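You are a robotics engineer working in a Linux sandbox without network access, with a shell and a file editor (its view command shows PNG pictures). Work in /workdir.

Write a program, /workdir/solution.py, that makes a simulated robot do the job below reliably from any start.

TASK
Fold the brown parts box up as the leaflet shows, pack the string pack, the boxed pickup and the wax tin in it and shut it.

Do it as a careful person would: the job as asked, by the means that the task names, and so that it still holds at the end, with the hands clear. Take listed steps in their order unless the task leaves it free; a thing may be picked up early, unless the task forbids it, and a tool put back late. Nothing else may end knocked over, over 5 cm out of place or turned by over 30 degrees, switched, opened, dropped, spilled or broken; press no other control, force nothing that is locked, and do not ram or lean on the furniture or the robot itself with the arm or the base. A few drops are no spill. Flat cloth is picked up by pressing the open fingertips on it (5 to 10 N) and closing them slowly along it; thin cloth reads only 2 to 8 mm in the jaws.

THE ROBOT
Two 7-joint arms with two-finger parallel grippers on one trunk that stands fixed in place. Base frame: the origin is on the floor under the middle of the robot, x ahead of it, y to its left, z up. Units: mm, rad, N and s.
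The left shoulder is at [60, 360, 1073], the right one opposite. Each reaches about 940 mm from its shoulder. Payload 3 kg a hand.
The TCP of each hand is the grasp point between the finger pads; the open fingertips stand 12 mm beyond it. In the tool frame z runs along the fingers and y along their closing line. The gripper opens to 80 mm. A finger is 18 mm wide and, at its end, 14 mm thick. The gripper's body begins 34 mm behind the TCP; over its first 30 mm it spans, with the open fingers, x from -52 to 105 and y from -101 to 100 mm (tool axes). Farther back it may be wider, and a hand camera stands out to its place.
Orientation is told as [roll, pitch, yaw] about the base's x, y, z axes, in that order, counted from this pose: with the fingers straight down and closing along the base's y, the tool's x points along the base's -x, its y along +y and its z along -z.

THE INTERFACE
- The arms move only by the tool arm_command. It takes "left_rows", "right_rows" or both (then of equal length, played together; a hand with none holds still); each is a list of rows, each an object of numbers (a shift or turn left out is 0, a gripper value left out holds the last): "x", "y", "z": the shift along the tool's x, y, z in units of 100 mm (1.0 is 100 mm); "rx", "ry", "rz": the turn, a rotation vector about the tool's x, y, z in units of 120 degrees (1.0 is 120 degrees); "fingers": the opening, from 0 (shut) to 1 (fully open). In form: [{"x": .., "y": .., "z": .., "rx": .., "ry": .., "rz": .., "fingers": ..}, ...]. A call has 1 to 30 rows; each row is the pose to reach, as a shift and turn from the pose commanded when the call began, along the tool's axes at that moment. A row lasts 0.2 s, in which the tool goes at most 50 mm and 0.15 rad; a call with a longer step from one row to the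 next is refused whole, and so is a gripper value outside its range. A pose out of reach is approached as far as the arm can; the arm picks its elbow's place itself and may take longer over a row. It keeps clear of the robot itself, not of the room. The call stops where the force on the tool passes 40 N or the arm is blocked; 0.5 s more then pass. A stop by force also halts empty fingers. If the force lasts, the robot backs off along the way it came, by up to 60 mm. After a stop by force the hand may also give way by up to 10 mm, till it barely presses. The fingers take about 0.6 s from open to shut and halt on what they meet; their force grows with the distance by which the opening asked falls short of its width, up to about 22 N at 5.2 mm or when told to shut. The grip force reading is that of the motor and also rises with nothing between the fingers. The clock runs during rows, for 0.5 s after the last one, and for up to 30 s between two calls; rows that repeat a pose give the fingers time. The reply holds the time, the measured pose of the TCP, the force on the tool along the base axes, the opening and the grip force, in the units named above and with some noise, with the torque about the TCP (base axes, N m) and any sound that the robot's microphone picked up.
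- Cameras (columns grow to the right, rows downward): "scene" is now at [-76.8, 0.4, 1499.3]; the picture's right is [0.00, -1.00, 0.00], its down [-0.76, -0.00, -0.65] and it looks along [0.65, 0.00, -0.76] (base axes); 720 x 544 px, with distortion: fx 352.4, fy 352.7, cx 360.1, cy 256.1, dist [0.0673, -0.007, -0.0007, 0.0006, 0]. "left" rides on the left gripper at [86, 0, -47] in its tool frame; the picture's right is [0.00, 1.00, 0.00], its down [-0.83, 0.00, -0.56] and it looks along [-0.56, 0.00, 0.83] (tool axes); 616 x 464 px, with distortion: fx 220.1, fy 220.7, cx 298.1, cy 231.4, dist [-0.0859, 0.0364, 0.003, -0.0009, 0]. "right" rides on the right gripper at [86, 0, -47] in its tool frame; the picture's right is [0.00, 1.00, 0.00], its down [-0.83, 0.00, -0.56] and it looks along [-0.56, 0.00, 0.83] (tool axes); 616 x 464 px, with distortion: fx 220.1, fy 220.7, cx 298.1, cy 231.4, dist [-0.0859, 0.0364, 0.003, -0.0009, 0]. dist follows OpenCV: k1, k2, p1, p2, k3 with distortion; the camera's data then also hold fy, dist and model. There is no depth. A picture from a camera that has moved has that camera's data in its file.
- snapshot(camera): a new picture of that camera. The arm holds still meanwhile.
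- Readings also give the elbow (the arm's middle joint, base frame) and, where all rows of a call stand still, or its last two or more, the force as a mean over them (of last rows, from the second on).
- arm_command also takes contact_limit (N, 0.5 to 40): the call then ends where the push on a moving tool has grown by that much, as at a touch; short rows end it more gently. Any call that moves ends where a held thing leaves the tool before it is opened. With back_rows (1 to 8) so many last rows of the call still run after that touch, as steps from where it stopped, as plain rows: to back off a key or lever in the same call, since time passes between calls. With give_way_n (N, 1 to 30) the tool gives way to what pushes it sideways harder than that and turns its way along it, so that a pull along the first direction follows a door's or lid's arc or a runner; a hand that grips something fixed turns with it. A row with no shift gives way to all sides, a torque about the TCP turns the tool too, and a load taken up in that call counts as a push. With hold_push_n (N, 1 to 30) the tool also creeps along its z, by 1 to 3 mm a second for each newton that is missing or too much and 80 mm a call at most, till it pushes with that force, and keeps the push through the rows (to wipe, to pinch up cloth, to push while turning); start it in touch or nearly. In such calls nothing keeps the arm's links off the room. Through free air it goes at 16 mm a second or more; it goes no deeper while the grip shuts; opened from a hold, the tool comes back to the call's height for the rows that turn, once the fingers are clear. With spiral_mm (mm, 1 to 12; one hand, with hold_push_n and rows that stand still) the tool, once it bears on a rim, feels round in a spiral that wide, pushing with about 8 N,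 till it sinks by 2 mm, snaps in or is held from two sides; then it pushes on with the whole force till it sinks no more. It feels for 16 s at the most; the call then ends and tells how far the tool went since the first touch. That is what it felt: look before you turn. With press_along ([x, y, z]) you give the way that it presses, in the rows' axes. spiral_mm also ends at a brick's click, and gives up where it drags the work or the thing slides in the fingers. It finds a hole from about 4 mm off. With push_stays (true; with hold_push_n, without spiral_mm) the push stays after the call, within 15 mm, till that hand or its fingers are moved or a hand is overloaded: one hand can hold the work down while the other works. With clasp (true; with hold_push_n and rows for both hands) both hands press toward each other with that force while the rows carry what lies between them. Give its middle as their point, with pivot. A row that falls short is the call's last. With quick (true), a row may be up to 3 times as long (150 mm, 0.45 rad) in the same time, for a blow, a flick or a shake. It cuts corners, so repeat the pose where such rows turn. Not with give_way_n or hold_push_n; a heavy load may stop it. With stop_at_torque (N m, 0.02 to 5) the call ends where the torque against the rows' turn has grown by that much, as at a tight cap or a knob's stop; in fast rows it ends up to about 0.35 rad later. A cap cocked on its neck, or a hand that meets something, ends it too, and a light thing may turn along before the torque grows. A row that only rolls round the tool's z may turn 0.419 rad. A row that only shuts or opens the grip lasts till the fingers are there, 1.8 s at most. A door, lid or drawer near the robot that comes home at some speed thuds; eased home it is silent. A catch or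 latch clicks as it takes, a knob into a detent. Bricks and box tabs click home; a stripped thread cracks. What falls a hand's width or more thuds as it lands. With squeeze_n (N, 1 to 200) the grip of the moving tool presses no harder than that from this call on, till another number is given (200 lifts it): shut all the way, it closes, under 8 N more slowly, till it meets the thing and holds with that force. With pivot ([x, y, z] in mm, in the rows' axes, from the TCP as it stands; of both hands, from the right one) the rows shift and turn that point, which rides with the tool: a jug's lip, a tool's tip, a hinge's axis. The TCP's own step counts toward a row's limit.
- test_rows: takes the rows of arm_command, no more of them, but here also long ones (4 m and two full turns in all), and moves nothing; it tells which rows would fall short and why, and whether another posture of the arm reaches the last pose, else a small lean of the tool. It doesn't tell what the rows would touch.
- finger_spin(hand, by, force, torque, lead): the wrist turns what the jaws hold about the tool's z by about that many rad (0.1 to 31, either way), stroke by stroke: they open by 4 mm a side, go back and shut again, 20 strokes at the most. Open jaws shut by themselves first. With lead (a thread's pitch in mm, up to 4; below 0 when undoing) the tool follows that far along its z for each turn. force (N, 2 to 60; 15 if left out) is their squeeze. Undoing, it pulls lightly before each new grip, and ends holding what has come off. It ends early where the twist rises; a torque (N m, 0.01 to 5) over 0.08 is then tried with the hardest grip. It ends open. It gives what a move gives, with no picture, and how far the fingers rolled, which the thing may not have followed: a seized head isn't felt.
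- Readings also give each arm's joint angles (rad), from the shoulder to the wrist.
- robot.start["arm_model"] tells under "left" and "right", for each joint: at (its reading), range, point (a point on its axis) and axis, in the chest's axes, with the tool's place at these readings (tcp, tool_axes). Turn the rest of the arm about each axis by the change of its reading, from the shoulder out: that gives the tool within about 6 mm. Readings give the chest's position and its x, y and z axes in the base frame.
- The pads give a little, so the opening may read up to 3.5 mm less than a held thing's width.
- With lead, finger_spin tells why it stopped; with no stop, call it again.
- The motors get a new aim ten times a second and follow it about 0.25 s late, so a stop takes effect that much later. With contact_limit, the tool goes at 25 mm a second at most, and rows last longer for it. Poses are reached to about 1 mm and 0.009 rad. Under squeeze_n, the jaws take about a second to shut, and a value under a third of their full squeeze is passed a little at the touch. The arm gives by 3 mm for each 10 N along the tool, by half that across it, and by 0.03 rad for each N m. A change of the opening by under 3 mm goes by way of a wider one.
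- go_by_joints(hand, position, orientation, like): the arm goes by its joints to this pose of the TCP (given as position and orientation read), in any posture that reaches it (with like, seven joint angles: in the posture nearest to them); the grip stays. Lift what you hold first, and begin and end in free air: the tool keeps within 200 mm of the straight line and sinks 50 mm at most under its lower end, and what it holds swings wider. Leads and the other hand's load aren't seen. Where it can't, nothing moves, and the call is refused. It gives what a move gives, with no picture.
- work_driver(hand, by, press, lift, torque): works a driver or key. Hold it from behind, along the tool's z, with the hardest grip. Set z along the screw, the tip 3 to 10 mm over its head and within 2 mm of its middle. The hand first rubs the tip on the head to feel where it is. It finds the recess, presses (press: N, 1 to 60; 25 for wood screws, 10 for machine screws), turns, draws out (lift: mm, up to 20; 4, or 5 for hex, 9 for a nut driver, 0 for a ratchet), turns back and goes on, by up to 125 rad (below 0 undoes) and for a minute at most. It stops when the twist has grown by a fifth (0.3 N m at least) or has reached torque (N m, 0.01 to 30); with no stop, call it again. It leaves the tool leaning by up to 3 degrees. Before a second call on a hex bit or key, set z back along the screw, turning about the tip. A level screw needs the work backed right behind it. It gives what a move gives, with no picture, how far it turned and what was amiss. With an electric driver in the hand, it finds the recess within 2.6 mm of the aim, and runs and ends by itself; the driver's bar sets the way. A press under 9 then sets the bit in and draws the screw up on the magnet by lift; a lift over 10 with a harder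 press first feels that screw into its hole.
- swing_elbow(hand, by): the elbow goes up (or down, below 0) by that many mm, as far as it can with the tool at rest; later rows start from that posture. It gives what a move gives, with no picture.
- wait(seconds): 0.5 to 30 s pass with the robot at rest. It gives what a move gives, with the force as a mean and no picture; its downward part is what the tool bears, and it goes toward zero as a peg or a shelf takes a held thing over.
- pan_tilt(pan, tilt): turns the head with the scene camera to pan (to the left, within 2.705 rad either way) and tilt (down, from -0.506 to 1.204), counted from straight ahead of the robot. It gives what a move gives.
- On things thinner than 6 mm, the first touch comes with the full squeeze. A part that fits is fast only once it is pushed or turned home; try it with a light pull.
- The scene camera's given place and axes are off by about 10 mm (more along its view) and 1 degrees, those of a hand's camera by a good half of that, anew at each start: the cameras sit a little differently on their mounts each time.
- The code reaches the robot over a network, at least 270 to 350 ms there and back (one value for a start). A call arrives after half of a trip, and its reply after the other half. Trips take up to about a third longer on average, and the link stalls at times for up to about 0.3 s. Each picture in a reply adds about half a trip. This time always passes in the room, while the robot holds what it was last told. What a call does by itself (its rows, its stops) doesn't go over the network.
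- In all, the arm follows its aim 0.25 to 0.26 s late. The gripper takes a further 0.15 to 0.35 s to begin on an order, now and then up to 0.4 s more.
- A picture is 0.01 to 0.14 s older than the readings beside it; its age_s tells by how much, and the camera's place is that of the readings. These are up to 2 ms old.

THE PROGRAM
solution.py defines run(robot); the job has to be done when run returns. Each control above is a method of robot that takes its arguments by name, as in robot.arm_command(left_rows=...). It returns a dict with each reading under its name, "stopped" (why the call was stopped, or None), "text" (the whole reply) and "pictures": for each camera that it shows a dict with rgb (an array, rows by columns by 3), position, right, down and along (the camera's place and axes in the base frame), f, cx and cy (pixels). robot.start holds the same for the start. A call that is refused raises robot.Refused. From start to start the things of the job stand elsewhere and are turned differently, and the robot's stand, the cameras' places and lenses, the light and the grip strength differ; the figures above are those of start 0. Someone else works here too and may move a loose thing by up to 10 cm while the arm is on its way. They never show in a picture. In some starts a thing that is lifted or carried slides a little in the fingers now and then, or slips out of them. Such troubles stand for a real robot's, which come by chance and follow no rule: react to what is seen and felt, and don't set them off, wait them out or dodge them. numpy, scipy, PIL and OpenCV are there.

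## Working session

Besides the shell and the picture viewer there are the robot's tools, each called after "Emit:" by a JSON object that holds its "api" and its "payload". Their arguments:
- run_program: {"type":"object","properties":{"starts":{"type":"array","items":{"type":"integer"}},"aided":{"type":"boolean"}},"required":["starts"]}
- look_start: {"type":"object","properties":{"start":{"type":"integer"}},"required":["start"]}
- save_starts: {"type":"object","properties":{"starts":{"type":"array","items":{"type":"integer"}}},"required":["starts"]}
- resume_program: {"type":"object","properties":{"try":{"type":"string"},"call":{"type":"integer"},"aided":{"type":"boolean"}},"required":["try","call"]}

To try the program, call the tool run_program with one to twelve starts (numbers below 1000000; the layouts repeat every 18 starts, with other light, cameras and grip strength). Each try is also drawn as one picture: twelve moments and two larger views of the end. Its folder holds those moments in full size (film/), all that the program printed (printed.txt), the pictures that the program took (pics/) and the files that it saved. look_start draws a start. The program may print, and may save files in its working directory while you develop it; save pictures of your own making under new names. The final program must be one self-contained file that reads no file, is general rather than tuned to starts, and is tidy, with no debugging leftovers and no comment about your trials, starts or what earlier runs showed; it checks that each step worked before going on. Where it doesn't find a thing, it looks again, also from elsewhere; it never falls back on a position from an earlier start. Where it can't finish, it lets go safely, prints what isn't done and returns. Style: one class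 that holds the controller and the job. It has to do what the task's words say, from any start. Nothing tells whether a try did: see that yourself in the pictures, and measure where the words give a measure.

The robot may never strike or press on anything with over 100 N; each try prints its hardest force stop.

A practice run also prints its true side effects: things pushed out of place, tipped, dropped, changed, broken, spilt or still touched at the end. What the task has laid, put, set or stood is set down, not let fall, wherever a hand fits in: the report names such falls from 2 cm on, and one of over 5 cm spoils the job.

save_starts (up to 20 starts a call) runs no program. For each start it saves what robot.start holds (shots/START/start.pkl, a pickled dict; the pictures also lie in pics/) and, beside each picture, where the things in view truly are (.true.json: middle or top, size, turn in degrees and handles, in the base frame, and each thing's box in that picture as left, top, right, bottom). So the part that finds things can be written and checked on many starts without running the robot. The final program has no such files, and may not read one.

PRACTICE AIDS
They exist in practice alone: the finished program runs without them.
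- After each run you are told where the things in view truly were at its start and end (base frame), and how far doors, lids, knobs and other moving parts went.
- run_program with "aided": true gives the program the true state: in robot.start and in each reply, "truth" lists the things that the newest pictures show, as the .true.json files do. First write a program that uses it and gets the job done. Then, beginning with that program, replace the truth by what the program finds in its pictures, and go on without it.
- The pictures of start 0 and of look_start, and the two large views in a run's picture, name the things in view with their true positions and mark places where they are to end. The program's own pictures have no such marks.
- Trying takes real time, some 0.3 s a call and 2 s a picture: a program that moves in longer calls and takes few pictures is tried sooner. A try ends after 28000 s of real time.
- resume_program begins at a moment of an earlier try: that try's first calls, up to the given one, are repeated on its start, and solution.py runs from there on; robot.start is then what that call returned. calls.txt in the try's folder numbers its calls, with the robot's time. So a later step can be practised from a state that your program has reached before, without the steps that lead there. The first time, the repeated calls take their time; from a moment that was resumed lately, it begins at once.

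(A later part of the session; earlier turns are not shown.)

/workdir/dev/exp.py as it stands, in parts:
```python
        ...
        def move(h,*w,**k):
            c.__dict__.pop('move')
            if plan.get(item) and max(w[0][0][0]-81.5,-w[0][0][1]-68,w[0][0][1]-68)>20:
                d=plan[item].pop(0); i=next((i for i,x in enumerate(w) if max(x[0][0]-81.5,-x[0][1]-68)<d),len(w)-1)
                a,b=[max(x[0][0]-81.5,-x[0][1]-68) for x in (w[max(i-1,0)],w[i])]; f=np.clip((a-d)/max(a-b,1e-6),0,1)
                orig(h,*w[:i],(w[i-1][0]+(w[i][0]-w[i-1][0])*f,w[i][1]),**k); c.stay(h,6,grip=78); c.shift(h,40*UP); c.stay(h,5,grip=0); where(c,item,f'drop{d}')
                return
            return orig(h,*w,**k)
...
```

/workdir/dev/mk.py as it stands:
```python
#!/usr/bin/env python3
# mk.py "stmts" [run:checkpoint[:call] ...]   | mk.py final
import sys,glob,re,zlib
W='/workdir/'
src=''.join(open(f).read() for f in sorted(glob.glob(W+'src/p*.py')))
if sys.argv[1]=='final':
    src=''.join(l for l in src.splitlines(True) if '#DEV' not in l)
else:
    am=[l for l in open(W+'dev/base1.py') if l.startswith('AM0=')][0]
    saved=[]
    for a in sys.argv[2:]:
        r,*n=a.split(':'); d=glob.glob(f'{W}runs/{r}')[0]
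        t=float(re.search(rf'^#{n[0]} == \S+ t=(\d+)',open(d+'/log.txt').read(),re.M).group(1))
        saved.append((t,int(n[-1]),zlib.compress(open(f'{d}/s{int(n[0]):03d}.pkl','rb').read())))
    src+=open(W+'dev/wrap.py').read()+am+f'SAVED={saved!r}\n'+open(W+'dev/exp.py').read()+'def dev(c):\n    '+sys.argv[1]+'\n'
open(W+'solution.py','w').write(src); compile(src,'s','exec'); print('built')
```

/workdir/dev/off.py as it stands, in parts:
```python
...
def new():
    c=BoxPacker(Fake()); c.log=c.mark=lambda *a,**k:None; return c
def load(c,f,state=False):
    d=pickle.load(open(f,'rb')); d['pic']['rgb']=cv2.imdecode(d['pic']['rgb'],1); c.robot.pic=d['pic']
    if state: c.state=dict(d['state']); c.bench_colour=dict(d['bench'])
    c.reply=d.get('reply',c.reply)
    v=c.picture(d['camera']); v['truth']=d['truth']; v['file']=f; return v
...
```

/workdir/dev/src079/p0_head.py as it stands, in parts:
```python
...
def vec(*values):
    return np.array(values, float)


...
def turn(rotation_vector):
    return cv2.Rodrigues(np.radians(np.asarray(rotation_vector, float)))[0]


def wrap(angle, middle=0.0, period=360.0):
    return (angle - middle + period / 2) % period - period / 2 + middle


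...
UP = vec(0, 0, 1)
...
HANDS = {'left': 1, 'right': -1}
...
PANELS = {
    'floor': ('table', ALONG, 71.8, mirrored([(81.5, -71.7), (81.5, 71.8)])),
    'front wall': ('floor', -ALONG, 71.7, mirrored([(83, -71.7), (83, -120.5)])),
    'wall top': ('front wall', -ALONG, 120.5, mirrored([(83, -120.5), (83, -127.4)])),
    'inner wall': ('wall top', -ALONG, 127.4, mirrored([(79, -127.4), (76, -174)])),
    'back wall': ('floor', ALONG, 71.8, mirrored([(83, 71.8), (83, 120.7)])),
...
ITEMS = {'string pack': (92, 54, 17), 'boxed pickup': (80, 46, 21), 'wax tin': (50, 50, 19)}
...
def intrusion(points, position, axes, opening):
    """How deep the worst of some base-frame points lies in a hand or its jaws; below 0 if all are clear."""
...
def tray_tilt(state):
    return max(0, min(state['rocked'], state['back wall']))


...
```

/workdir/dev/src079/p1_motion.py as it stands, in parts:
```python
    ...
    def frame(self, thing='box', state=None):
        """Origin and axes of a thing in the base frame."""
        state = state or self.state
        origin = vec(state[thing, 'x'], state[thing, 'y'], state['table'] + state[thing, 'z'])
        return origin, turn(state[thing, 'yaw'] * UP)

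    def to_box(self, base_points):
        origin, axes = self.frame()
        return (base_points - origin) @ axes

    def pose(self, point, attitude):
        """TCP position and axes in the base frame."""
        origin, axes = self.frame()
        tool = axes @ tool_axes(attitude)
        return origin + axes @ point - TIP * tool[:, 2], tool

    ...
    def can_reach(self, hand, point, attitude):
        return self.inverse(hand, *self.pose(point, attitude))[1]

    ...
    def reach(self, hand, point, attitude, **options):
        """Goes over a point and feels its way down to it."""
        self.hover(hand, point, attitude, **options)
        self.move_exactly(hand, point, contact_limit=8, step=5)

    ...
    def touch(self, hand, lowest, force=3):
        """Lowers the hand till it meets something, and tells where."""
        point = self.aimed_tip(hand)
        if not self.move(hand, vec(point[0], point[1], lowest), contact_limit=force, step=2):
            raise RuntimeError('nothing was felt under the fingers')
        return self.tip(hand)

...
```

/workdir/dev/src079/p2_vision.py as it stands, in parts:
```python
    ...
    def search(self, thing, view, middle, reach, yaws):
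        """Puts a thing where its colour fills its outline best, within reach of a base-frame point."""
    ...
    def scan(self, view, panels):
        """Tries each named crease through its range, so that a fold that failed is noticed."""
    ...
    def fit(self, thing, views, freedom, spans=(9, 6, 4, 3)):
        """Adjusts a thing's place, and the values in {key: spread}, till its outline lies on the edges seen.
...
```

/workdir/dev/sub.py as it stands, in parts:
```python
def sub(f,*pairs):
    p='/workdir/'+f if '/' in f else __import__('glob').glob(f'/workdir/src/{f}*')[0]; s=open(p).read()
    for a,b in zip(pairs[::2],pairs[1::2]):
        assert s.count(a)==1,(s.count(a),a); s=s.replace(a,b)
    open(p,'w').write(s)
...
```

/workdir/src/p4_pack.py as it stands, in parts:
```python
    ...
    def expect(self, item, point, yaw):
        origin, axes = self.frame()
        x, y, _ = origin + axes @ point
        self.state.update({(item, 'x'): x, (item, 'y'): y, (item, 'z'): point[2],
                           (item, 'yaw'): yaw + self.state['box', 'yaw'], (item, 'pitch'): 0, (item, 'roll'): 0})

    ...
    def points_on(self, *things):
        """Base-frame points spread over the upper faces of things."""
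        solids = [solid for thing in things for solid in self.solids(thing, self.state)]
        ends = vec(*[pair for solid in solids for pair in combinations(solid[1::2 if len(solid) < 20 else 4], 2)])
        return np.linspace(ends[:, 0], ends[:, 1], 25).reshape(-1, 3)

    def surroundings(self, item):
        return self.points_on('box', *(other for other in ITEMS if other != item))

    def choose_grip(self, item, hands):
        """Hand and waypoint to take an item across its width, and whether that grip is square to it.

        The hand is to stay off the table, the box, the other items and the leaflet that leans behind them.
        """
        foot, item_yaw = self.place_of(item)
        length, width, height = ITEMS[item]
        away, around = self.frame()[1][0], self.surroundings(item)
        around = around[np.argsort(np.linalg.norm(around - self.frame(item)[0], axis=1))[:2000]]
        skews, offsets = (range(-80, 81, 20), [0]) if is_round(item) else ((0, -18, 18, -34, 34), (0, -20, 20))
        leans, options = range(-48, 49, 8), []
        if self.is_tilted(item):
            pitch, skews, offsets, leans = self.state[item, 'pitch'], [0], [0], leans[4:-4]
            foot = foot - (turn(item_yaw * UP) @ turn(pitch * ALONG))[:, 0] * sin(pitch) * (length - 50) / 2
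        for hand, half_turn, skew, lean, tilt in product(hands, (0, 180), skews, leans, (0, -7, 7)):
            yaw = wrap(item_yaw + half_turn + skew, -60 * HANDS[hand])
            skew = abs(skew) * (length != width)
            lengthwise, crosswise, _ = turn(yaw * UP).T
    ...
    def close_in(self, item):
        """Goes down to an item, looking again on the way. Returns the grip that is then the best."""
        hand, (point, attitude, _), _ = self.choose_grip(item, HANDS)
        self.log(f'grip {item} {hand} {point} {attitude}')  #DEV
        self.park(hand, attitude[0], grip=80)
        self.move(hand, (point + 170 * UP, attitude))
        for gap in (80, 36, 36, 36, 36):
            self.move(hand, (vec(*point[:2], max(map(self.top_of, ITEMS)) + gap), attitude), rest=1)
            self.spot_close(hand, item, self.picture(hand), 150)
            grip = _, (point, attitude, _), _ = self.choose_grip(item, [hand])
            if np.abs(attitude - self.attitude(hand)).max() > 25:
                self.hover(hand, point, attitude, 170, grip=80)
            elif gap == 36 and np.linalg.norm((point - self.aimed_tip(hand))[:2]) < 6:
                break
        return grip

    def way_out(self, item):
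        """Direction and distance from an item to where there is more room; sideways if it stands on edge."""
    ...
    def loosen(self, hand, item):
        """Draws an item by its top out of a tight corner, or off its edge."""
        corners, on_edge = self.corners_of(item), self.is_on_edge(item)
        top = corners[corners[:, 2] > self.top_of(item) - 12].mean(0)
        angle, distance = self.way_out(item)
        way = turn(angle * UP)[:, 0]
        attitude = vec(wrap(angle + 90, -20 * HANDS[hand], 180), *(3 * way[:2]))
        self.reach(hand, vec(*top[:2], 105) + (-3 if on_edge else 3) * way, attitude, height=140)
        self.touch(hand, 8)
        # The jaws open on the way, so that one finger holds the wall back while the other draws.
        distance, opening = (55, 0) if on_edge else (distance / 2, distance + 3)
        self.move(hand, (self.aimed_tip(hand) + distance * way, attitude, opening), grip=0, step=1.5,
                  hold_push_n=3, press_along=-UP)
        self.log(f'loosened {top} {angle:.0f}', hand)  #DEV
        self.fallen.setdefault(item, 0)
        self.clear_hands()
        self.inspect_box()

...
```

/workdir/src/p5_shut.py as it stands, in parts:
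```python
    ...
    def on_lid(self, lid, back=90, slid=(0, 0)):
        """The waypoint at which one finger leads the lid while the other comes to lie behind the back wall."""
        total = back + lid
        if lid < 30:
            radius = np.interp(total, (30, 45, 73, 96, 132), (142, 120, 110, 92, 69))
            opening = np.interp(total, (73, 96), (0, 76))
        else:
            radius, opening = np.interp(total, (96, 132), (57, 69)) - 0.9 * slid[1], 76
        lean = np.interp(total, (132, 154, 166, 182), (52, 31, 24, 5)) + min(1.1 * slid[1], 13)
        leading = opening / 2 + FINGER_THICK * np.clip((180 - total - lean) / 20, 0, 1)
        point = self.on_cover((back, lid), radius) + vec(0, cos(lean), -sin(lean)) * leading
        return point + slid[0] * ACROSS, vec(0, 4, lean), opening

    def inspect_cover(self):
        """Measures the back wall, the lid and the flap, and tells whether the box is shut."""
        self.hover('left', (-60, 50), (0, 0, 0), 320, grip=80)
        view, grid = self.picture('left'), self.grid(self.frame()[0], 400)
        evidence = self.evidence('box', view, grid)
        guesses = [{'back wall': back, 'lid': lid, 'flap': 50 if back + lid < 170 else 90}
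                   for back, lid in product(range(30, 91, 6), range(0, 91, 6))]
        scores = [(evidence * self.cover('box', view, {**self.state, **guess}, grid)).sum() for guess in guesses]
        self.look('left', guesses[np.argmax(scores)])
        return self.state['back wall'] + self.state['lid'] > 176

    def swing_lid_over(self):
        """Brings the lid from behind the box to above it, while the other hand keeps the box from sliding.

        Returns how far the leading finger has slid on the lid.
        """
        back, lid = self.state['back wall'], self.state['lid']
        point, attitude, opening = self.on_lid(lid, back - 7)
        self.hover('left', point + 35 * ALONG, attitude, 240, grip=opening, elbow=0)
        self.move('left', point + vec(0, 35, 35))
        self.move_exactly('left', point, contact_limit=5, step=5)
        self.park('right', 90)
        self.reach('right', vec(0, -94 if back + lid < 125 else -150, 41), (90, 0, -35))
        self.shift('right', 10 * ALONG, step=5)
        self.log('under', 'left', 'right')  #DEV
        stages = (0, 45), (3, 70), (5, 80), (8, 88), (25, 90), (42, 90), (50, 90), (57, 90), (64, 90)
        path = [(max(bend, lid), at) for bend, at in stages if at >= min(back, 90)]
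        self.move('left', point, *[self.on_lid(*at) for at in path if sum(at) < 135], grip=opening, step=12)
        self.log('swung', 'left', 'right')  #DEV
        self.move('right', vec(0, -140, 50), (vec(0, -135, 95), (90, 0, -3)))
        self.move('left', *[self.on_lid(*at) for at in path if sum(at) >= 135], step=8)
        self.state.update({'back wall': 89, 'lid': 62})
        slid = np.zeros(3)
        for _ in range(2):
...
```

View /tmp/m.png

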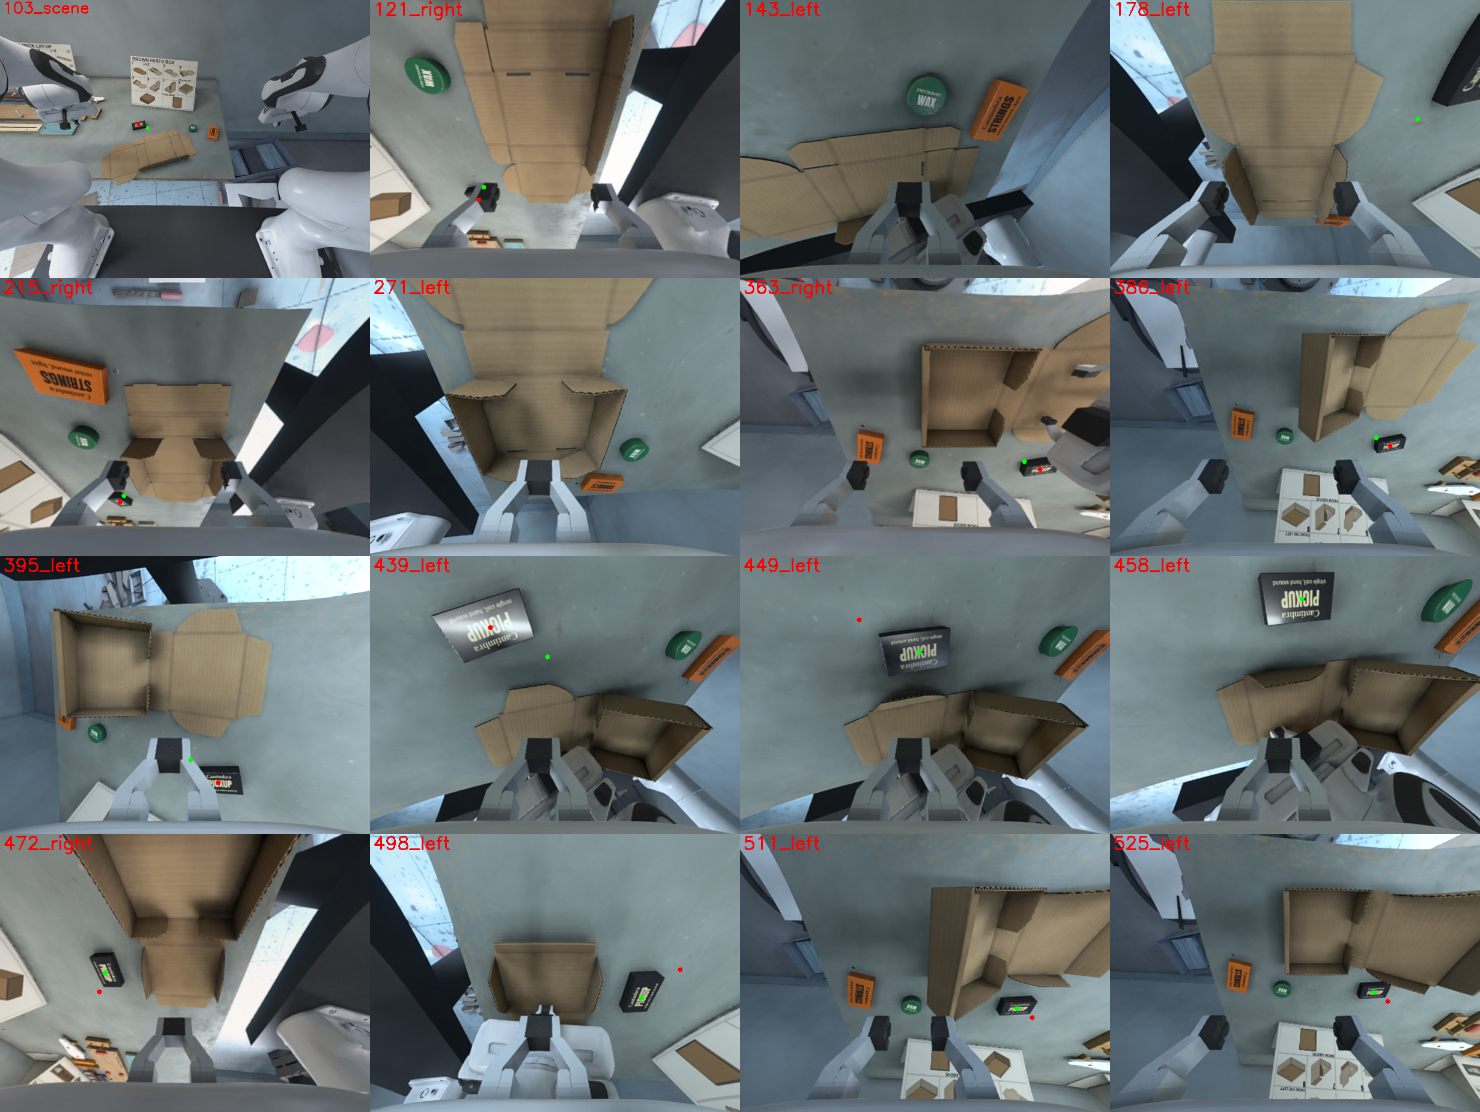

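```bash
cd /workdir; cp -r src dev/src082; cat dev/sub.py; cat > /tmp/e.py <<'E'
from sub import *
sub('p4','''    def surroundings(self, item):
        return self.points_on('box', *(other for other in ITEMS if other != item))
''','''    def surroundings(self, item):
        """Points on all other things, and under the open lid, where a hand cannot get from above."""
        points = self.points_on('box', *(other for other in ITEMS if other != item))
        under = np.concatenate([points - drop * UP for drop in (25, 50, 75, 100)])
        points = np.r_[points, under[under[:, 2] > self.state['table'] + 30]]
        return points[np.unique(points // 5, axis=0, return_index=True)[1]]
''',
'''        around = around[np.argsort(np.linalg.norm(around - self.frame(item)[0], axis=1))[:2000]]
''','''        around = around[np.linalg.norm((around - self.frame(item)[0])[:, :2], axis=1) < 170]
''',
'''        for gap in (80, 36, 36, 36, 36):
            self.move(hand, (vec(*point[:2], max(map(self.top_of, ITEMS)) + gap), attitude), rest=1)
''','''        for gap in (80, 36, 36, 36, 36):
            above = vec(*point[:2], max(map(self.top_of, ITEMS)) + gap)
            while above[2] < 150 and intrusion(self.surroundings(item), *self.pose(above, attitude), 80) > 0:
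                above += 10 * UP
            self.move(hand, (above, attitude), rest=1)
''',
'''        attitude = vec(wrap(angle + 90, -20 * HANDS[hand], 180), *(3 * way[:2]))
        self.reach(hand, vec(*top[:2], 105) + (-3 if on_edge else 3) * way, attitude, height=140)
        self.touch(hand, 8)
        # The jaws open on the way, so that one finger holds the wall back while the other draws.
        distance, opening = (55, 0) if on_edge else (distance / 2, distance + 3)
''','''        in_line = vec(wrap(angle + 90, -20 * HANDS[hand], 180), *(3 * way[:2]))
        turned = [vec(-yaw * HANDS[hand], *(lean * way[:2])) for lean, yaw in product((3, 18), range(-90, 211, 30))]
        around = self.surroundings(item)
        attitude = min([in_line] + [attitude for attitude in turned if self.can_reach(hand, top, attitude)],
                       key=lambda attitude: max(0, intrusion(around, *self.pose(top, attitude), 0) + 4))
        self.reach(hand, vec(*top[:2], 105) + (-3 if on_edge else 3) * way, attitude, height=140)
        self.touch(hand, 8)
        distance, opening = 55 if on_edge else distance, 0
        if attitude is in_line and not on_edge:
            # The jaws open on the way, so that one finger holds a wall back while the other draws.
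            distance, opening = distance / 2, distance + 3
''',
'''f'loosened {top} {angle:.0f}\'''','''f'loosened {top} {angle:.0f} {attitude}\'''')
sub('p5','''        lean = np.interp(total, (132, 154, 166, 182), (52, 31, 24, 5)) + min(1.1 * slid[1], 13)
''','''        lean = np.interp(total, (5, 25, 132, 154, 166, 182), (26, 52, 52, 31, 24, 5)) + min(1.1 * slid[1], 13)
''',
'''product(range(30, 91, 6), range(0, 91, 6))]''','''product(range(6, 91, 6), range(0, 91, 6))]''',
'''        point, attitude, opening = self.on_lid(lid, back - 7)
''','''        point, attitude, opening = self.on_lid(lid, max(back - 7, 0.8 * back, 4 - lid))
''',
'''        stages = (0, 45), (3, 70)''','''        stages = (0, 26), (0, 45), (3, 70)''')
E
dev/py /tmp/e.py
cat > /tmp/b.py <<'E'
from off import *
import time
c=new(); c.__dict__.update(pickle.load(open(W+'runs/083_start5011/s536.pkl','rb')))
item='boxed pickup'
print(len(c.surroundings(item)))
for u,v,yaw in [(162,171,93),(201,227,104),(185,171,93),(175,230,93),(130,171,93),(115,200,93),(150,171,0),(150,171,45),(150,120,135),(150,60,90),(150,280,90),(60,290,0),(60,290,90)]:
    c.expect(item,vec(u,v,0),yaw); t=time.time()
    hand,(p,a,o),sq=c.choose_grip(item,HANDS); t=time.time()-t
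    around=c.surroundings(item); d=intrusion(around,*c.pose(p,a),o)
    angle,dist=c.way_out(item); way=turn(angle*UP)[:,0]; top=vec(u,v,21)
    in_line = vec(wrap(angle + 90, -20 * HANDS[hand], 180), *(3 * way[:2]))
    turned = [vec(-yaw * HANDS[hand], *(lean * way[:2])) for lean, yaw in product((3, 18), range(-90, 211, 30))]
    at = min([in_line] + [x for x in turned if c.can_reach(hand, top, x)], key=lambda x: max(0, intrusion(around, *c.pose(top, x), 0) + 4))
    print((u,v,yaw),hand,p,a,o,sq,f'd={d:.0f} {t:.1f}s | loosen',round(angle),at,f'{intrusion(around, *c.pose(top, at), 0):.0f}')
E
dev/py /tmp/b.py
```

```text
def sub(f,*pairs):
    p='/workdir/'+f if '/' in f else __import__('glob').glob(f'/workdir/src/{f}*')[0]; s=open(p).read()
    for a,b in zip(pairs[::2],pairs[1::2]):
        assert s.count(a)==1,(s.count(a),a); s=s.replace(a,b)
    open(p,'w').write(s)
def method(f,text):
    """replace whole methods by name"""
    import re
    p=__import__('glob').glob(f'/workdir/src/{f}*')[0]; s=open(p).read(); text=text.strip('\n')+'\n'
    name=re.search(r'def (\w+)',text).group(1)
    m=re.search(r'^    def '+name+r'\(.*?\n(?=\n    def |\n    # -----|\n?\Z)',s,re.S|re.M); assert m,name
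    open(p,'w').write(s[:m.start()]+text+s[m.end():])
2237
(162, 171, 93) left [174.  155.    9.2] [-53.   -0.8 -10.6] 80 False d=-3 0.6s | loosen 3 [-150.     3.     0.2] -16
(201, 227, 104) left [201. 227.   7.] [-76.   -6.8  -1.7] 64 True d=-6 0.2s | loosen 364 [-86.    3.    0.2] -24
(185, 171, 93) left [185. 171.   6.] [-87.   0.   0.] 64 True d=-4 0.4s | loosen 3 [-87.    3.    0.2] -7
(175, 230, 93) left [175. 230.   7.] [-87.    7.    0.4] 64 True d=-3 0.4s | loosen 3 [60.   3.   0.2] -19
(130, 171, 93) left [142.  155.   11.3] [-53.  20. -15.] 80 False d=-6 0.7s | loosen 3 [-150.    18.     0.9] -5
(115, 200, 93) left [120.2 219.3  12.2] [75.  15.  29.1] 80 False d=-4 0.8s | loosen 3 [-180.    18.     0.9] -1
(150, 171, 0) left [150. 171.   6.] [-180.   -8.   -0.] 64 True d=-7 0.4s | loosen 0 [-150.    3.    0.] -5
(150, 171, 45) left [164.1 185.1   8.2] [-135.     0.7   10.6] 64 False d=-7 0.6s | loosen 5 [-150.     3.     0.3] -5
(150, 120, 135) left [150. 120.   9.] [-225.    -5.7    5.7] 64 True d=-2 0.5s | loosen 365 [-180.     3.     0.3] -21
(150, 60, 90) left [150.  60.   9.] [-90.   0.   0.] 64 True d=-4 0.6s | loosen 350 [-100.     3.    -0.5] -14
(150, 280, 90) left [150. 280.   7.] [-90.  -7.  -0.] 64 True d=-17 0.4s | loosen 50 [90.   1.9  2.3] -19
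(60, 290, 0) left [ 79.  296.2  10.3] [18.  13.1 11.6] 80 False d=-6 0.6s | loosen 100 [-90.   -0.5   3. ] -10
(60, 290, 90) left [ 60. 290.   7.] [-90.  -7.  -0.] 64 True d=-7 0.5s | loosen 100 [-90.   -0.5   3. ] -10
```

```bash
cd /workdir; dev/mk.py "c.shift('left',-12*UP,step=4); c.log('low','left',all=True); c.clear_hands(); c.inspect_box(); go(c,'pack_boxed_pickup')" "083_start5011:536:527"
```

```text
built
```

Emit:
{"api": "resume_program", "payload": {"try": "082_start5011", "call": 527, "aided": true}}

```text
start 5011: the program ran to its end; ended at 1641 s after 262 calls; force stops 0; side effects: none; picture: runs/085_start5011/film.png
truly, at the start (base frame, mm): brown parts box middle [432.0, 134.0, 741.0], turned 16.0 degrees; string pack middle [568.0, -157.0, 748.0], turned -14.0 degrees; brown parts box inside top [432.0, 136.0, 743.0], turned 16.0 degrees; boxed pickup middle [619.0, 281.0, 750.0], turned 109.0 degrees; wax tin middle [601.0, -40.0, 749.0], turned -105.0 degrees; brown parts box inner wall middle [474.0, -11.0, 741.0], turned to 0.0 degrees (shut 90.0, open 0.0); brown parts box wall top middle [466.0, 15.0, 741.0], turned to -0.0 degrees (shut 90.0, open 0.0); brown parts box right back ear middle [508.0, 255.0, 741.0], turned to 0.0 degrees (shut 90.0, open 0.0); brown parts box right front ear middle [561.0, 70.0, 741.0], turned to -0.0 degrees (shut 90.0, open 0.0); brown parts box right lid wing middle [472.0, 344.0, 741.0], turned to 0.0 degrees (shut 90.0, open 0.0); brown parts box front wall middle [459.0, 42.0, 741.0], turned to -0.0 degrees (shut 90.0, open 0.0); brown parts box right side middle [534.0, 163.0, 741.0], turned to -0.0 degrees (shut 90.0, open 0.0); brown parts box back wall middle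 [406.0, 227.0, 741.0], turned to -0.0 degrees (shut 90.0, open 0.0); brown parts box lid middle [381.0, 314.0, 741.0], turned to 0.0 degrees (shut 90.0, open 0.0); brown parts box left front ear middle [357.0, 12.0, 741.0], turned to -0.0 degrees (shut 90.0, open 0.0); brown parts box lid flap middle [357.0, 398.0, 741.0], turned to 0.0 degrees (shut 90.0, open 0.0)
truly, at the end (base frame, mm): brown parts box middle [415.0, -23.0, 741.0], turned -2.0 degrees; string pack middle [371.0, -15.0, 751.0], turned 88.0 degrees; brown parts box inside top [415.0, -21.0, 743.0], turned -2.0 degrees; boxed pickup middle [440.0, 9.0, 762.0], turned 178.0 degrees; wax tin middle [599.0, -36.0, 749.0], turned -105.0 degrees; brown parts box lid flap middle [426.0, 233.0, 806.0], turned to 49.6 degrees (shut 90.0, open 0.0); brown parts box right lid wing middle [499.0, 155.0, 791.0], turned to 91.6 degrees (shut 90.0, open 0.0); brown parts box lid middle [423.0, 160.0, 772.0], turned to -1.9 degrees (shut 90.0, open 0.0); brown parts box left lid wing middle [347.0, 162.0, 791.0], turned to 92.3 degrees (shut 90.0, open 0.0); brown parts box wall top middle [412.0, -91.0, 791.0], turned to 90.3 degrees (shut 90.0, open 0.0); brown parts box front wall middle [412.0, -95.0, 766.0], turned to 89.4 degrees (shut 90.0, open 0.0); brown parts box inner wall middle [412.0, -88.0, 766.0], turned to 88.9 degrees (shut 90.0, open 0.0); pin block middle [718.0, 565.0, 749.0], turned -90.0 degrees; brown parts box back wall middle [419.0, 72.0, 748.0], turned to 16.3 degrees (shut 90.0, open 0.0); brown parts box right back ear middle [472.0, 43.0, 766.0], turned to 90.0 degrees (shut 90.0, open 0.0); brown parts box left back ear middle [364.0, 47.0, 766.0], turned to 91.7 degrees (shut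 90.0, open 0.0)
truly, parts that move: brown parts box inner wall turns from 90 (shut) to 0 (open) degrees: 0 at the start, 0 to 88.9 on the way, 88.9 at the end; brown parts box wall top turns from 90 (shut) to 0 (open) degrees: -0 at the start, -0 to 90.3 on the way, 90.3 at the end; brown parts box right back ear turns from 90 (shut) to 0 (open) degrees: 0 at the start, 0 to 90.1 on the way, 90 at the end; brown parts box right front ear turns from 90 (shut) to 0 (open) degrees: -0 at the start, -0 to 89.6 on the way, 89.6 at the end; brown parts box right lid wing turns from 90 (shut) to 0 (open) degrees: 0 at the start, 0 to 91.6 on the way, 91.6 at the end; brown parts box front wall turns from 90 (shut) to 0 (open) degrees: -0 at the start, -0 to 89.4 on the way, 89.4 at the end; brown parts box right side turns from 90 (shut) to 0 (open) degrees: -0 at the start, -0 to 89.3 on the way, 89.3 at the end; brown parts box back wall turns from 90 (shut) to 0 (open) degrees: -0 at the start, -0 to 16.3 on the way, 16.3 at the end
pack boxed pickup: the fingers do not get behind the boxed pickup
pack wax tin: the box is not seen where it should be
pack wax tin: the box is not seen where it should be
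pack wax tin: the box is not seen where it should be
pack wax tin: the box is not seen where it should be
pack wax tin: the box is not seen where it should be
pack wax tin: the box is not seen where it should be
FAILED pack_wax_tin
```

```bash
cd /workdir; cp dev/final_082.py solution.py; d=$(ls -d runs/085*); cat $d/log.txt | grep -v ' spot ' | cut -c1-200
```

```text
#528 low L[163 192 11] F[0 1 10] g63 box[-28.0 -55.6]y-7.2t5 Ns=90 Fs=89 NBe=92 FBe=90 T=90 B=9 Lid=-3 Nw=92 Fw=92 Fl=50 
#535 look l q=0.74 rocked:18/0 F:114/0 T:88/90 I:92/89 B:34/14 Lid:0/-3 Fl:16/50 Ns:113/89 NFe:115/0 NBe:92/92 Nw:92/92 Fs:101/89 FFe:101/0 FBe:92/90 Fw:99/92 box[2.8 9.7]y0.5 B=14 
#539 grip boxed pickup left [164.3 258.   11.2] [-78.4   8.5  -6.4] box[2.8 9.7]y0.5 
#550 gripped 46.3 [-80.1   5.5   9.1] L[166 261 7] F[-0 -0 -0] g46 box[2.8 9.7]y0.5 
#552 carried [69, 69, 69, 69, 69, 69, 63, 58, 53, 49, 54, 59, 66, 71, 73, 74, 104, 109, 111, 111, 109, 105] L[32 12 108] F[-0 0 -1] g46 box[2.8 9.7]y0.5 
#554 look l q=0.45  box[5.2 9.7]y0.1 
#554 in hand 0.40 slid [2.7 0.  0. ] true[36 13 100] err[-1.1 -0.4 -2.4] y1 tilt11 L[35 12 108] F[-0 -1 -1] g46 box[5.2 9.7]y0.1 
#557 down L[28 13 25] F[0 -1 0] g46 box[5.2 9.7]y0.1 
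#558 carried [105] L[27 12 104] F[-0 1 -2] g46 box[5.2 9.7]y0.1 
#560 look l q=0.48  box[5.5 10.0]y-0.1 
#560 in hand 0.48 slid [2.9 0.  0. ] true[29 13 96] err[-1.1 -0.1 -2.0] y2 tilt10 L[28 13 104] F[0 -0 -2] g46 box[5.5 10.0]y-0.1 
#563 down L[27 12 24] F[-0 0 0] g46 box[5.5 10.0]y-0.1 
#564 carried [105] L[26 13 106] F[-1 0 -1] g46 box[5.5 10.0]y-0.1 
#566 look l q=0.51  box[6.8 10.0]y0.0 
#566 in hand 0.45 slid [3. 0. 0.] true[29 13 98] err[-1.5 -0.2 -3.0] y2 tilt11 L[27 13 106] F[0 -0 -2] g46 box[6.8 10.0]y0.0 
#569 down L[28 11 24] F[-1 0 -0] g46 box[6.8 9.0]y0.0 
TROUBLE RuntimeError('the fingers do not get behind the boxed pickup') ['pack_boxed_pickup:1578', 'pack:1571', 'stow:1549', 'push_home:1481']
#575 at L[30 -33 19] F[-1 -0 0] g0 R[54 -366 200] F[-0 -0 -0] g0 box[7.9 8.1]y-0.6 Ns=89 Fs=89 NFe=90 NBe=92 FBe=90 F=89 T=90 I=89 B=16 Lid=-2 Fw=92 
#583 look l q=0.72 rocked:13/0 F:113/89 T:88/90 I:92/89 B:33/16 Lid:-2/-2 Fl:27/0 Ns:113/89 NFe:115/0 NBe:92/92 Nw:92/92 Fs:99/89 FFe:103/0 FBe:92/90 Fw:102/92 box[4.2 9.4]y0.1 
#596 look r q=0.55  box[1.4 10.8]y0.1 
#611 look r q=0.55  box[0.8 10.5]y0.3 
#616 == pack_boxed_pickup t=1290 real=143 J=0.31l4 l5:1.3/0.38 r5:-0.6/0.34 box[0.8 10.5]y0.3 Ns=89 NFe=90 F=89 T=90 I=89 Lid=-2 Nw=92 Fw=92 Fl=50 
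#617 grip wax tin right [186.8   2.4   6. ] [20.  0.  0.] box[0.8 10.5]y0.3 
#628 gripped 48.2 [19.6  0.   0. ] R[188 3 5] F[-0 -1 -0] g48 box[0.8 10.5]y0.3 
#629 carried [36, 36, 46, 46, 90, 97, 98, 98, 98, 98, 98] R[28 -21 96] F[1 0 -1] g48 box[0.8 10.5]y0.3 
#631 look r q=0.22  box[0.8 10.5]y0.3 
#632 carried [98, 98, 98, 98, 98, 97, 90, 46, 46, 36] R[187 3 46] F[0 -0 0] g48 box[0.8 10.5]y0.3 
#634 down R[189 3 5] F[1 0 0] g48 box[0.8 10.5]y0.3 
TROUBLE RuntimeError('the box is not seen where it should be') ['pack_wax_tin:1581', 'pack:1569', 'fetch:1521', 'put_in:1452', 'look:1827', 'look:641']
#636 at L[17 435 201] F[-0 -1 0] g0 R[188 3 26] F[-1 0 -0] g55 box[0.8 10.5]y0.3 Ns=89 Fs=89 NFe=90 NBe=92 FBe=90 F=89 T=90 I=89 B=16 Lid=-2 Fw=92 Fl=50 
#643 look l q=0.75 rocked:12/0 F:114/89 T:88/90 I:92/89 B:34/16 Lid:-3/-2 Fl:16/0 Ns:113/89 NFe:116/90 NBe:92/92 Nw:92/92 Fs:99/89 FFe:102/0 FBe:92/90 Fw:102/0 box[2.8 9.8]y0.2 
#647 grip wax tin right [188.6   2.8   6. ] [20.  0.  0.] box[2.8 9.8]y0.2 
#658 gripped 48.3 [19.5  0.   0. ] R[190 3 7] F[-1 0 -0] g48 box[2.8 9.8]y0.2 
#659 carried [33, 33, 44, 45, 85, 96, 97, 97, 97, 97, 97] R[27 -22 98] F[0 -0 -1] g48 box[2.8 9.8]y0.2 
#661 look r q=0.24  box[2.8 9.8]y0.2 
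#662 carried [97, 97, 97, 97, 97, 96, 85, 45, 44, 33] R[189 2 43] F[1 -1 -0] g48 box[2.8 9.8]y0.2 
#664 down R[189 4 7] F[-0 -0 -0] g48 box[2.8 9.8]y0.2 
TROUBLE RuntimeError('the box is not seen where it should be') ['pack_wax_tin:1581', 'pack:1569', 'fetch:1521', 'put_in:1452', 'look:1827', 'look:641']
#666 at L[19 434 200] F[0 0 -0] g0 R[189 3 28] F[1 0 -1] g55 box[2.8 9.8]y0.2 Ns=89 Fs=89 NFe=90 NBe=92 FBe=90 F=89 T=90 I=89 B=16 Lid=-2 Fw=92 Fl=50 
#673 look l q=0.73 rocked:13/0 F:114/89 T:88/90 I:92/89 B:34/16 Lid:-3/-2 Fl:10/0 Ns:114/89 NFe:116/90 NBe:92/92 Nw:92/92 Fs:98/89 FFe:102/0 FBe:91/90 Fw:103/0 box[2.7 9.8]y0.2 
#677 grip wax tin right [187.7   4.    6. ] [20.  0.  0.] box[2.7 9.8]y0.2 
#688 gripped 48.1 [19.4  0.   0. ] R[189 3 5] F[-1 -0 1] g48 box[2.7 9.8]y0.2 
#689 carried [33, 33, 46, 46, 89, 96, 98, 98, 98, 98, 98] R[27 -20 97] F[-0 0 -1] g48 box[2.7 9.8]y0.2 
#691 look r q=0.22  box[2.7 9.8]y0.2 
#692 carried [98, 98, 98, 98, 98, 96, 89, 46, 46, 33] R[188 3 45] F[-0 -1 -2] g48 box[2.7 9.8]y0.2 
#694 down R[188 4 6] F[0 0 -0] g48 box[2.7 9.8]y0.2 
TROUBLE RuntimeError('the box is not seen where it should be') ['pack_wax_tin:1581', 'pack:1569', 'fetch:1521', 'put_in:1452', 'look:1827', 'look:641']
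#696 at L[19 434 200] F[-0 0 -0] g0 R[188 3 27] F[1 1 0] g55 box[2.7 9.8]y0.2 Ns=89 Fs=89 NFe=90 NBe=92 FBe=90 F=89 T=90 I=89 B=16 Lid=-2 Fw=92 Fl=50 
#703 look l q=0.72 rocked:12/0 F:114/89 T:88/90 I:92/89 B:34/16 Lid:-3/-2 Fl:4/0 Ns:115/89 NFe:116/90 NBe:92/92 Nw:92/92 Fs:98/89 FFe:102/0 FBe:91/90 Fw:104/0 box[3.1 9.8]y0.2 
#707 grip wax tin right [187.3   4.1   6. ] [20.  0.  0.] box[3.1 9.8]y0.2 
#718 gripped 48.1 [18.9  0.   0. ] R[188 4 6] F[-0 1 1] g48 box[3.1 9.8]y0.2 
#719 carried [33, 33, 45, 45, 89, 96, 97, 97, 97, 97, 97] R[29 -22 97] F[-0 0 0] g48 box[3.1 9.8]y0.2 
#721 look r q=0.23  box[3.1 9.8]y0.2 
#722 carried [97, 97, 97, 97, 97, 96, 89, 45, 45, 33] R[189 4 45] F[-0 0 0] g48 box[3.1 9.8]y0.2 
#724 down R[188 3 6] F[-1 1 1] g48 box[3.1 9.8]y0.2 
TROUBLE RuntimeError('the box is not seen where it should be') ['pack_wax_tin:1581', 'pack:1569', 'fetch:1521', 'put_in:1452', 'look:1827', 'look:641']
#726 at L[20 434 201] F[-0 -0 -0] g0 R[188 3 28] F[0 -1 0] g55 box[3.1 9.8]y0.2 Ns=89 Fs=89 NFe=90 NBe=92 FBe=90 F=89 T=90 I=89 B=16 Lid=-2 Fw=92 Fl=50 
#733 look l q=0.73 rocked:12/0 F:114/89 T:88/90 I:92/89 B:34/16 Lid:-3/-2 Fl:4/0 Ns:115/89 NFe:116/90 NBe:92/92 Nw:92/92 Fs:97/89 FFe:102/0 FBe:90/90 Fw:104/0 box[3.1 9.9]y0.2 
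#737 grip wax tin right [186.8   3.3   6. ] [20.  0.  0.] box[3.1 9.9]y0.2 
#748 gripped 48.4 [19.4  0.   0. ] R[187 2 6] F[0 0 -0] g48 box[3.1 9.9]y0.2 
#749 carried [33, 33, 45, 45, 88, 95, 97, 97, 97, 97, 97] R[27 -21 97] F[0 0 0] g48 box[3.1 9.9]y0.2 
#751 look r q=0.24  box[3.1 9.9]y0.2 
#752 carried [97, 97, 97, 97, 97, 95, 88, 45, 45, 33] R[187 3 45] F[1 1 0] g48 box[3.1 9.9]y0.2 
#754 down R[187 3 6] F[0 1 0] g48 box[3.1 9.9]y0.2 
TROUBLE RuntimeError('the box is not seen where it should be') ['pack_wax_tin:1581', 'pack:1569', 'fetch:1521', 'put_in:1452', 'look:1827', 'look:641']
#756 at L[20 434 200] F[-1 -0 -1] g0 R[187 3 28] F[-1 -0 -1] g55 box[3.1 9.9]y0.2 Ns=89 Fs=89 NFe=90 NBe=92 FBe=90 F=89 T=90 I=89 B=16 Lid=-2 Fw=92 Fl=50 
#763 look l q=0.73 rocked:12/0 F:113/89 T:88/90 I:92/89 B:34/16 Lid:-3/-2 Fl:8/0 Ns:116/89 NFe:116/90 NBe:92/92 Nw:92/92 Fs:97/89 FFe:102/0 FBe:90/90 Fw:103/0 box[2.9 9.9]y0.2 
#767 grip wax tin right [186.9   4.3   6. ] [20.  0.  0.] box[2.9 9.9]y0.2 
#778 gripped 48.2 [19.4  0.   0. ] R[187 5 5] F[0 0 -0] g48 box[2.9 9.9]y0.2 
#779 carried [33, 33, 45, 45, 89, 96, 97, 97, 97, 97, 97] R[28 -20 96] F[0 1 -0] g48 box[2.9 9.9]y0.2 
#781 look r q=0.23  box[2.9 9.9]y0.2 
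#782 carried [97, 97, 97, 97, 97, 96, 89, 45, 45, 33] R[188 6 44] F[-0 1 -1] g48 box[2.9 9.9]y0.2 
#784 down R[188 5 5] F[-0 -0 -0] g48 box[2.9 9.9]y0.2 
TROUBLE RuntimeError('the box is not seen where it should be') ['pack_wax_tin:1581', 'pack:1569', 'fetch:1521', 'put_in:1452', 'look:1827', 'look:641']
#786 at L[20 434 200] F[-1 -0 0] g0 R[188 5 26] F[-1 -1 -0] g55 box[2.9 9.9]y0.2 Ns=89 Fs=89 NFe=90 NBe=92 FBe=90 F=89 T=90 I=89 B=16 Lid=-2 Fw=92 Fl=50 
```

```bash
cd /workdir; nproc; cat > /tmp/c.py <<'E'
from off import *
import re
out=[]
for f in sorted(glob.glob(W+'runs/0[678]*/v*.pkl')):
    d=pickle.load(open(f,'rb'))
    if d['camera']!='left' or 'reply' not in d: continue
    p=d['pic']
    if abs(p['position'][2]-1119)<6 and abs(p['along'][0]-.56)<.05:
        T=d['truth']; g=lambda n:(T.get('brown parts box '+n) or {}).get('now')
        b=T.get('brown parts box')
        out.append((f,g('front wall'),g('back wall'),g('lid'),g('right lid wing'),g('lid flap'),b and b['tilt']))
pickle.dump(out,open('/tmp/insp.pkl','wb'))
print(len(out))
from collections import Counter
print(Counter((None if o[1] is None else round(o[1],-1),None if o[2] is None else round(o[2],-1),None if o[3] is None else round(o[3],-1)+0,None if o[4] is None else round(o[4],-1)+0,o[6]) for o in out))
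E
dev/py /tmp/c.py
```

```text
2
198
Counter({(None, 30.0, 0.0, 90.0, 0): 61, (90.0, 30.0, 0.0, 90.0, 0): 58, (90.0, 90.0, 90.0, 90.0, 0): 46, (90.0, 90.0, 100.0, 90.0, 0): 18, (90.0, 20.0, 0.0, None, 0): 5, (0.0, -0.0, 0.0, None, 0): 4, (90.0, 50.0, 40.0, 90.0, 0): 2, (None, 90.0, 90.0, 90.0, 0): 2, (None, 10.0, 0.0, 90.0, 0): 1, (90.0, 20.0, 0.0, 90.0, 0): 1})
```

```bash
cd /workdir; cat > /tmp/d.py <<'E'
from off import *
import time
out=pickle.load(open('/tmp/insp.pkl','rb'))
rng=np.random.default_rng(0)
opn=[o for o in out if o[2] and 5<o[2]<40]
sel=[o for o in opn if o[2]<25][:3]+[opn[i] for i in rng.choice(len(opn),17,replace=False)]
COVER=('rocked','back wall','lid','flap','near wing','far wing')
def look(c,view,expected,mode):
    before={**c.state,**expected}; results=[]
    plan={'old':[None,{}],'iter':[None,{},'again','again'],'multi':[None,{}]+[{'rocked':r,'back wall':b} for r,b in ((0,10),(0,33),(90,33))]}[mode]
    for g in plan:
        c.state=dict(c.state) if g=='again' else {**before,**(g or {})}
        if g is not None: c.search('box',view,c.frame()[0],150,before['box','yaw']+np.arange(-48,49,3))
        c.scan(view,expected)
        freedom={p:2 for p in PANELS if c.state[p]>5}
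        results.append((c.fit('box',[view],{**freedom,**dict.fromkeys(expected,8)}),c.state))
        if results[-1][0]>0.65 and mode=='old': break
    s,c.state=max(results,key=lambda r:r[0]); return s,[round(r[0],2) for r in results]
for o in sel:
    c=new(); v=load(c,o[0],True); T=v['truth']; b=T['brown parts box']
    for p in PANELS:
        if p.endswith(('side','ear','front wall','wall top','inner wall')): c.state[p]=90.
    sh=rng.uniform(-60,60,2)*rng.choice([0.15,1]); 
    c.state.update({('box','x'):b['centre'][0]+sh[0],('box','y'):b['centre'][1]+sh[1],('box','yaw'):b['yaw']+rng.uniform(-8,8),'flap':50,'lid':0,'rocked':rng.choice([0,0,90]),'back wall':33 if o[2]<25 else rng.choice([10,20,50])})
    s0=dict(c.state); line=f"{o[0][-22:]} B{o[2]:.0f}<-{s0['back wall']}r{s0['rocked']} {np.round(sh)}"
    for mode in ('old','iter','multi'):
        c.state=dict(s0); t=time.time(); s,r=look(c,v,{k:s0[k] for k in COVER},mode)
        line+=f" | {s:.2f} e{np.linalg.norm(c.to_box(np.array(b['centre']))[:2]):.0f} B{c.state['back wall']:.0f} L{c.state['lid']:.0f} F{c.state['flap']:.0f} t{tray_tilt(c.state):.0f}"
    print(line,f'{time.time()-t:.0f}s')
E
dev/py /tmp/d.py
```

```text
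085_start5011/v535.pkl B14<-33r0 [  5. -24.] | 0.88 e1 B-0 L12 F19 t0 | 0.99 e1 B12 L1 F46 t0 | 0.99 e1 B12 L1 F47 t0 2s
085_start5011/v583.pkl B16<-33r0 [-7.  3.] | 0.81 e2 B17 L-3 F62 t0 | 1.00 e2 B15 L-1 F46 t0 | 0.99 e1 B13 L1 F45 t0 2s
085_start5011/v643.pkl B16<-33r0 [-14.  60.] | 0.99 e1 B16 L-1 F44 t1 | 1.00 e1 B14 L1 F46 t1 | 1.00 e1 B13 L2 F42 t0 2s
070_start1007/v834.pkl B32<-10r90 [18. 23.] | 0.87 e1 B25 L6 F48 t0 | 0.87 e1 B25 L6 F48 t0 | 0.99 e1 B29 L2 F48 t1 1s
069_start1007/v581.pkl B32<-50r0 [4. 0.] | 0.98 e1 B33 L-0 F48 t1 | 0.98 e0 B29 L3 F47 t0 | 0.99 e1 B28 L4 F47 t0 1s
s/061_start45/v628.pkl B32<-10r0 [ 52. -17.] | 0.39 e122 B-3 L97 F36 t0 | 0.39 e122 B-3 L97 F36 t0 | 0.99 e1 B30 L1 F47 t0 2s
s/061_start43/v621.pkl B33<-10r0 [ 11. -19.] | 0.93 e2 B28 L4 F44 t0 | 0.99 e1 B28 L4 F48 t0 | 0.99 e1 B28 L4 F48 t0 2s
072_start1007/v806.pkl B32<-50r0 [ 2. -7.] | 0.94 e1 B30 L2 F47 t0 | 0.95 e1 B28 L4 F47 t0 | 0.95 e0 B28 L4 F47 t0 2s
079_start3019/v538.pkl B34<-20r0 [-5.  7.] | 1.00 e0 B30 L2 F50 t0 | 1.00 e0 B30 L2 F50 t0 | 1.00 e0 B30 L2 F50 t0 2s
069_start1007/v723.pkl B31<-10r90 [-1.  5.] | 0.99 e1 B25 L5 F47 t0 | 0.99 e1 B25 L5 F47 t0 | 0.99 e1 B25 L5 F47 t0 2s
064_start1006/v599.pkl B34<-50r0 [-11. -36.] | 0.31 e78 B71 L2 F53 t0 | 0.39 e83 B72 L2 F112 t0 | 1.00 e0 B32 L1 F47 t0 2s
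s/060_start20/v593.pkl B32<-20r0 [ 3. -5.] | 0.99 e2 B30 L2 F47 t0 | 0.99 e2 B30 L2 F48 t0 | 0.99 e2 B30 L2 F48 t0 2s
071_start1007/v806.pkl B32<-20r90 [-47.  15.] | 0.58 e5 B39 L-5 F50 t3 | 0.58 e5 B39 L-5 F50 t3 | 0.95 e1 B28 L4 F46 t0 2s
079_start3007/v614.pkl B32<-50r0 [-0. -9.] | 0.98 e1 B32 L1 F46 t2 | 0.98 e1 B32 L1 F46 t2 | 0.99 e1 B29 L3 F46 t1 2s
074_start1007/v978.pkl B32<-20r90 [54. -5.] | 0.21 e49 B3 L9 F30 t3 | 0.23 e72 B27 L0 F1 t27 | 0.99 e1 B28 L3 F48 t0 2s
071_start1007/v933.pkl B32<-50r90 [ 34. -10.] | 0.53 e9 B50 L7 F24 t23 | 0.53 e9 B50 L7 F24 t23 | 0.95 e1 B28 L3 F48 t0 2s
064_start1001/v597.pkl B34<-50r90 [ 8. -7.] | 0.99 e1 B33 L1 F47 t1 | 0.99 e1 B33 L1 F47 t1 | 1.00 e2 B29 L4 F47 t0 2s
085_start5011/v583.pkl B16<-33r90 [-58.  44.] | 0.39 e101 B-1 L87 F96 t0 | 0.40 e100 B-1 L87 F114 t0 | 0.99 e1 B11 L3 F41 t0 2s
s/061_start50/v592.pkl B33<-50r0 [-42.  57.] | 0.98 e2 B33 L1 F50 t1 | 0.99 e2 B30 L2 F51 t0 | 0.99 e2 B30 L3 F49 t0 2s
079_start3011/v584.pkl B32<-50r90 [ -2. -32.] | 0.36 e9 B35 L-5 F11 t9 | 0.36 e9 B35 L-5 F11 t9 | 0.99 e1 B28 L4 F50 t0 2s
```

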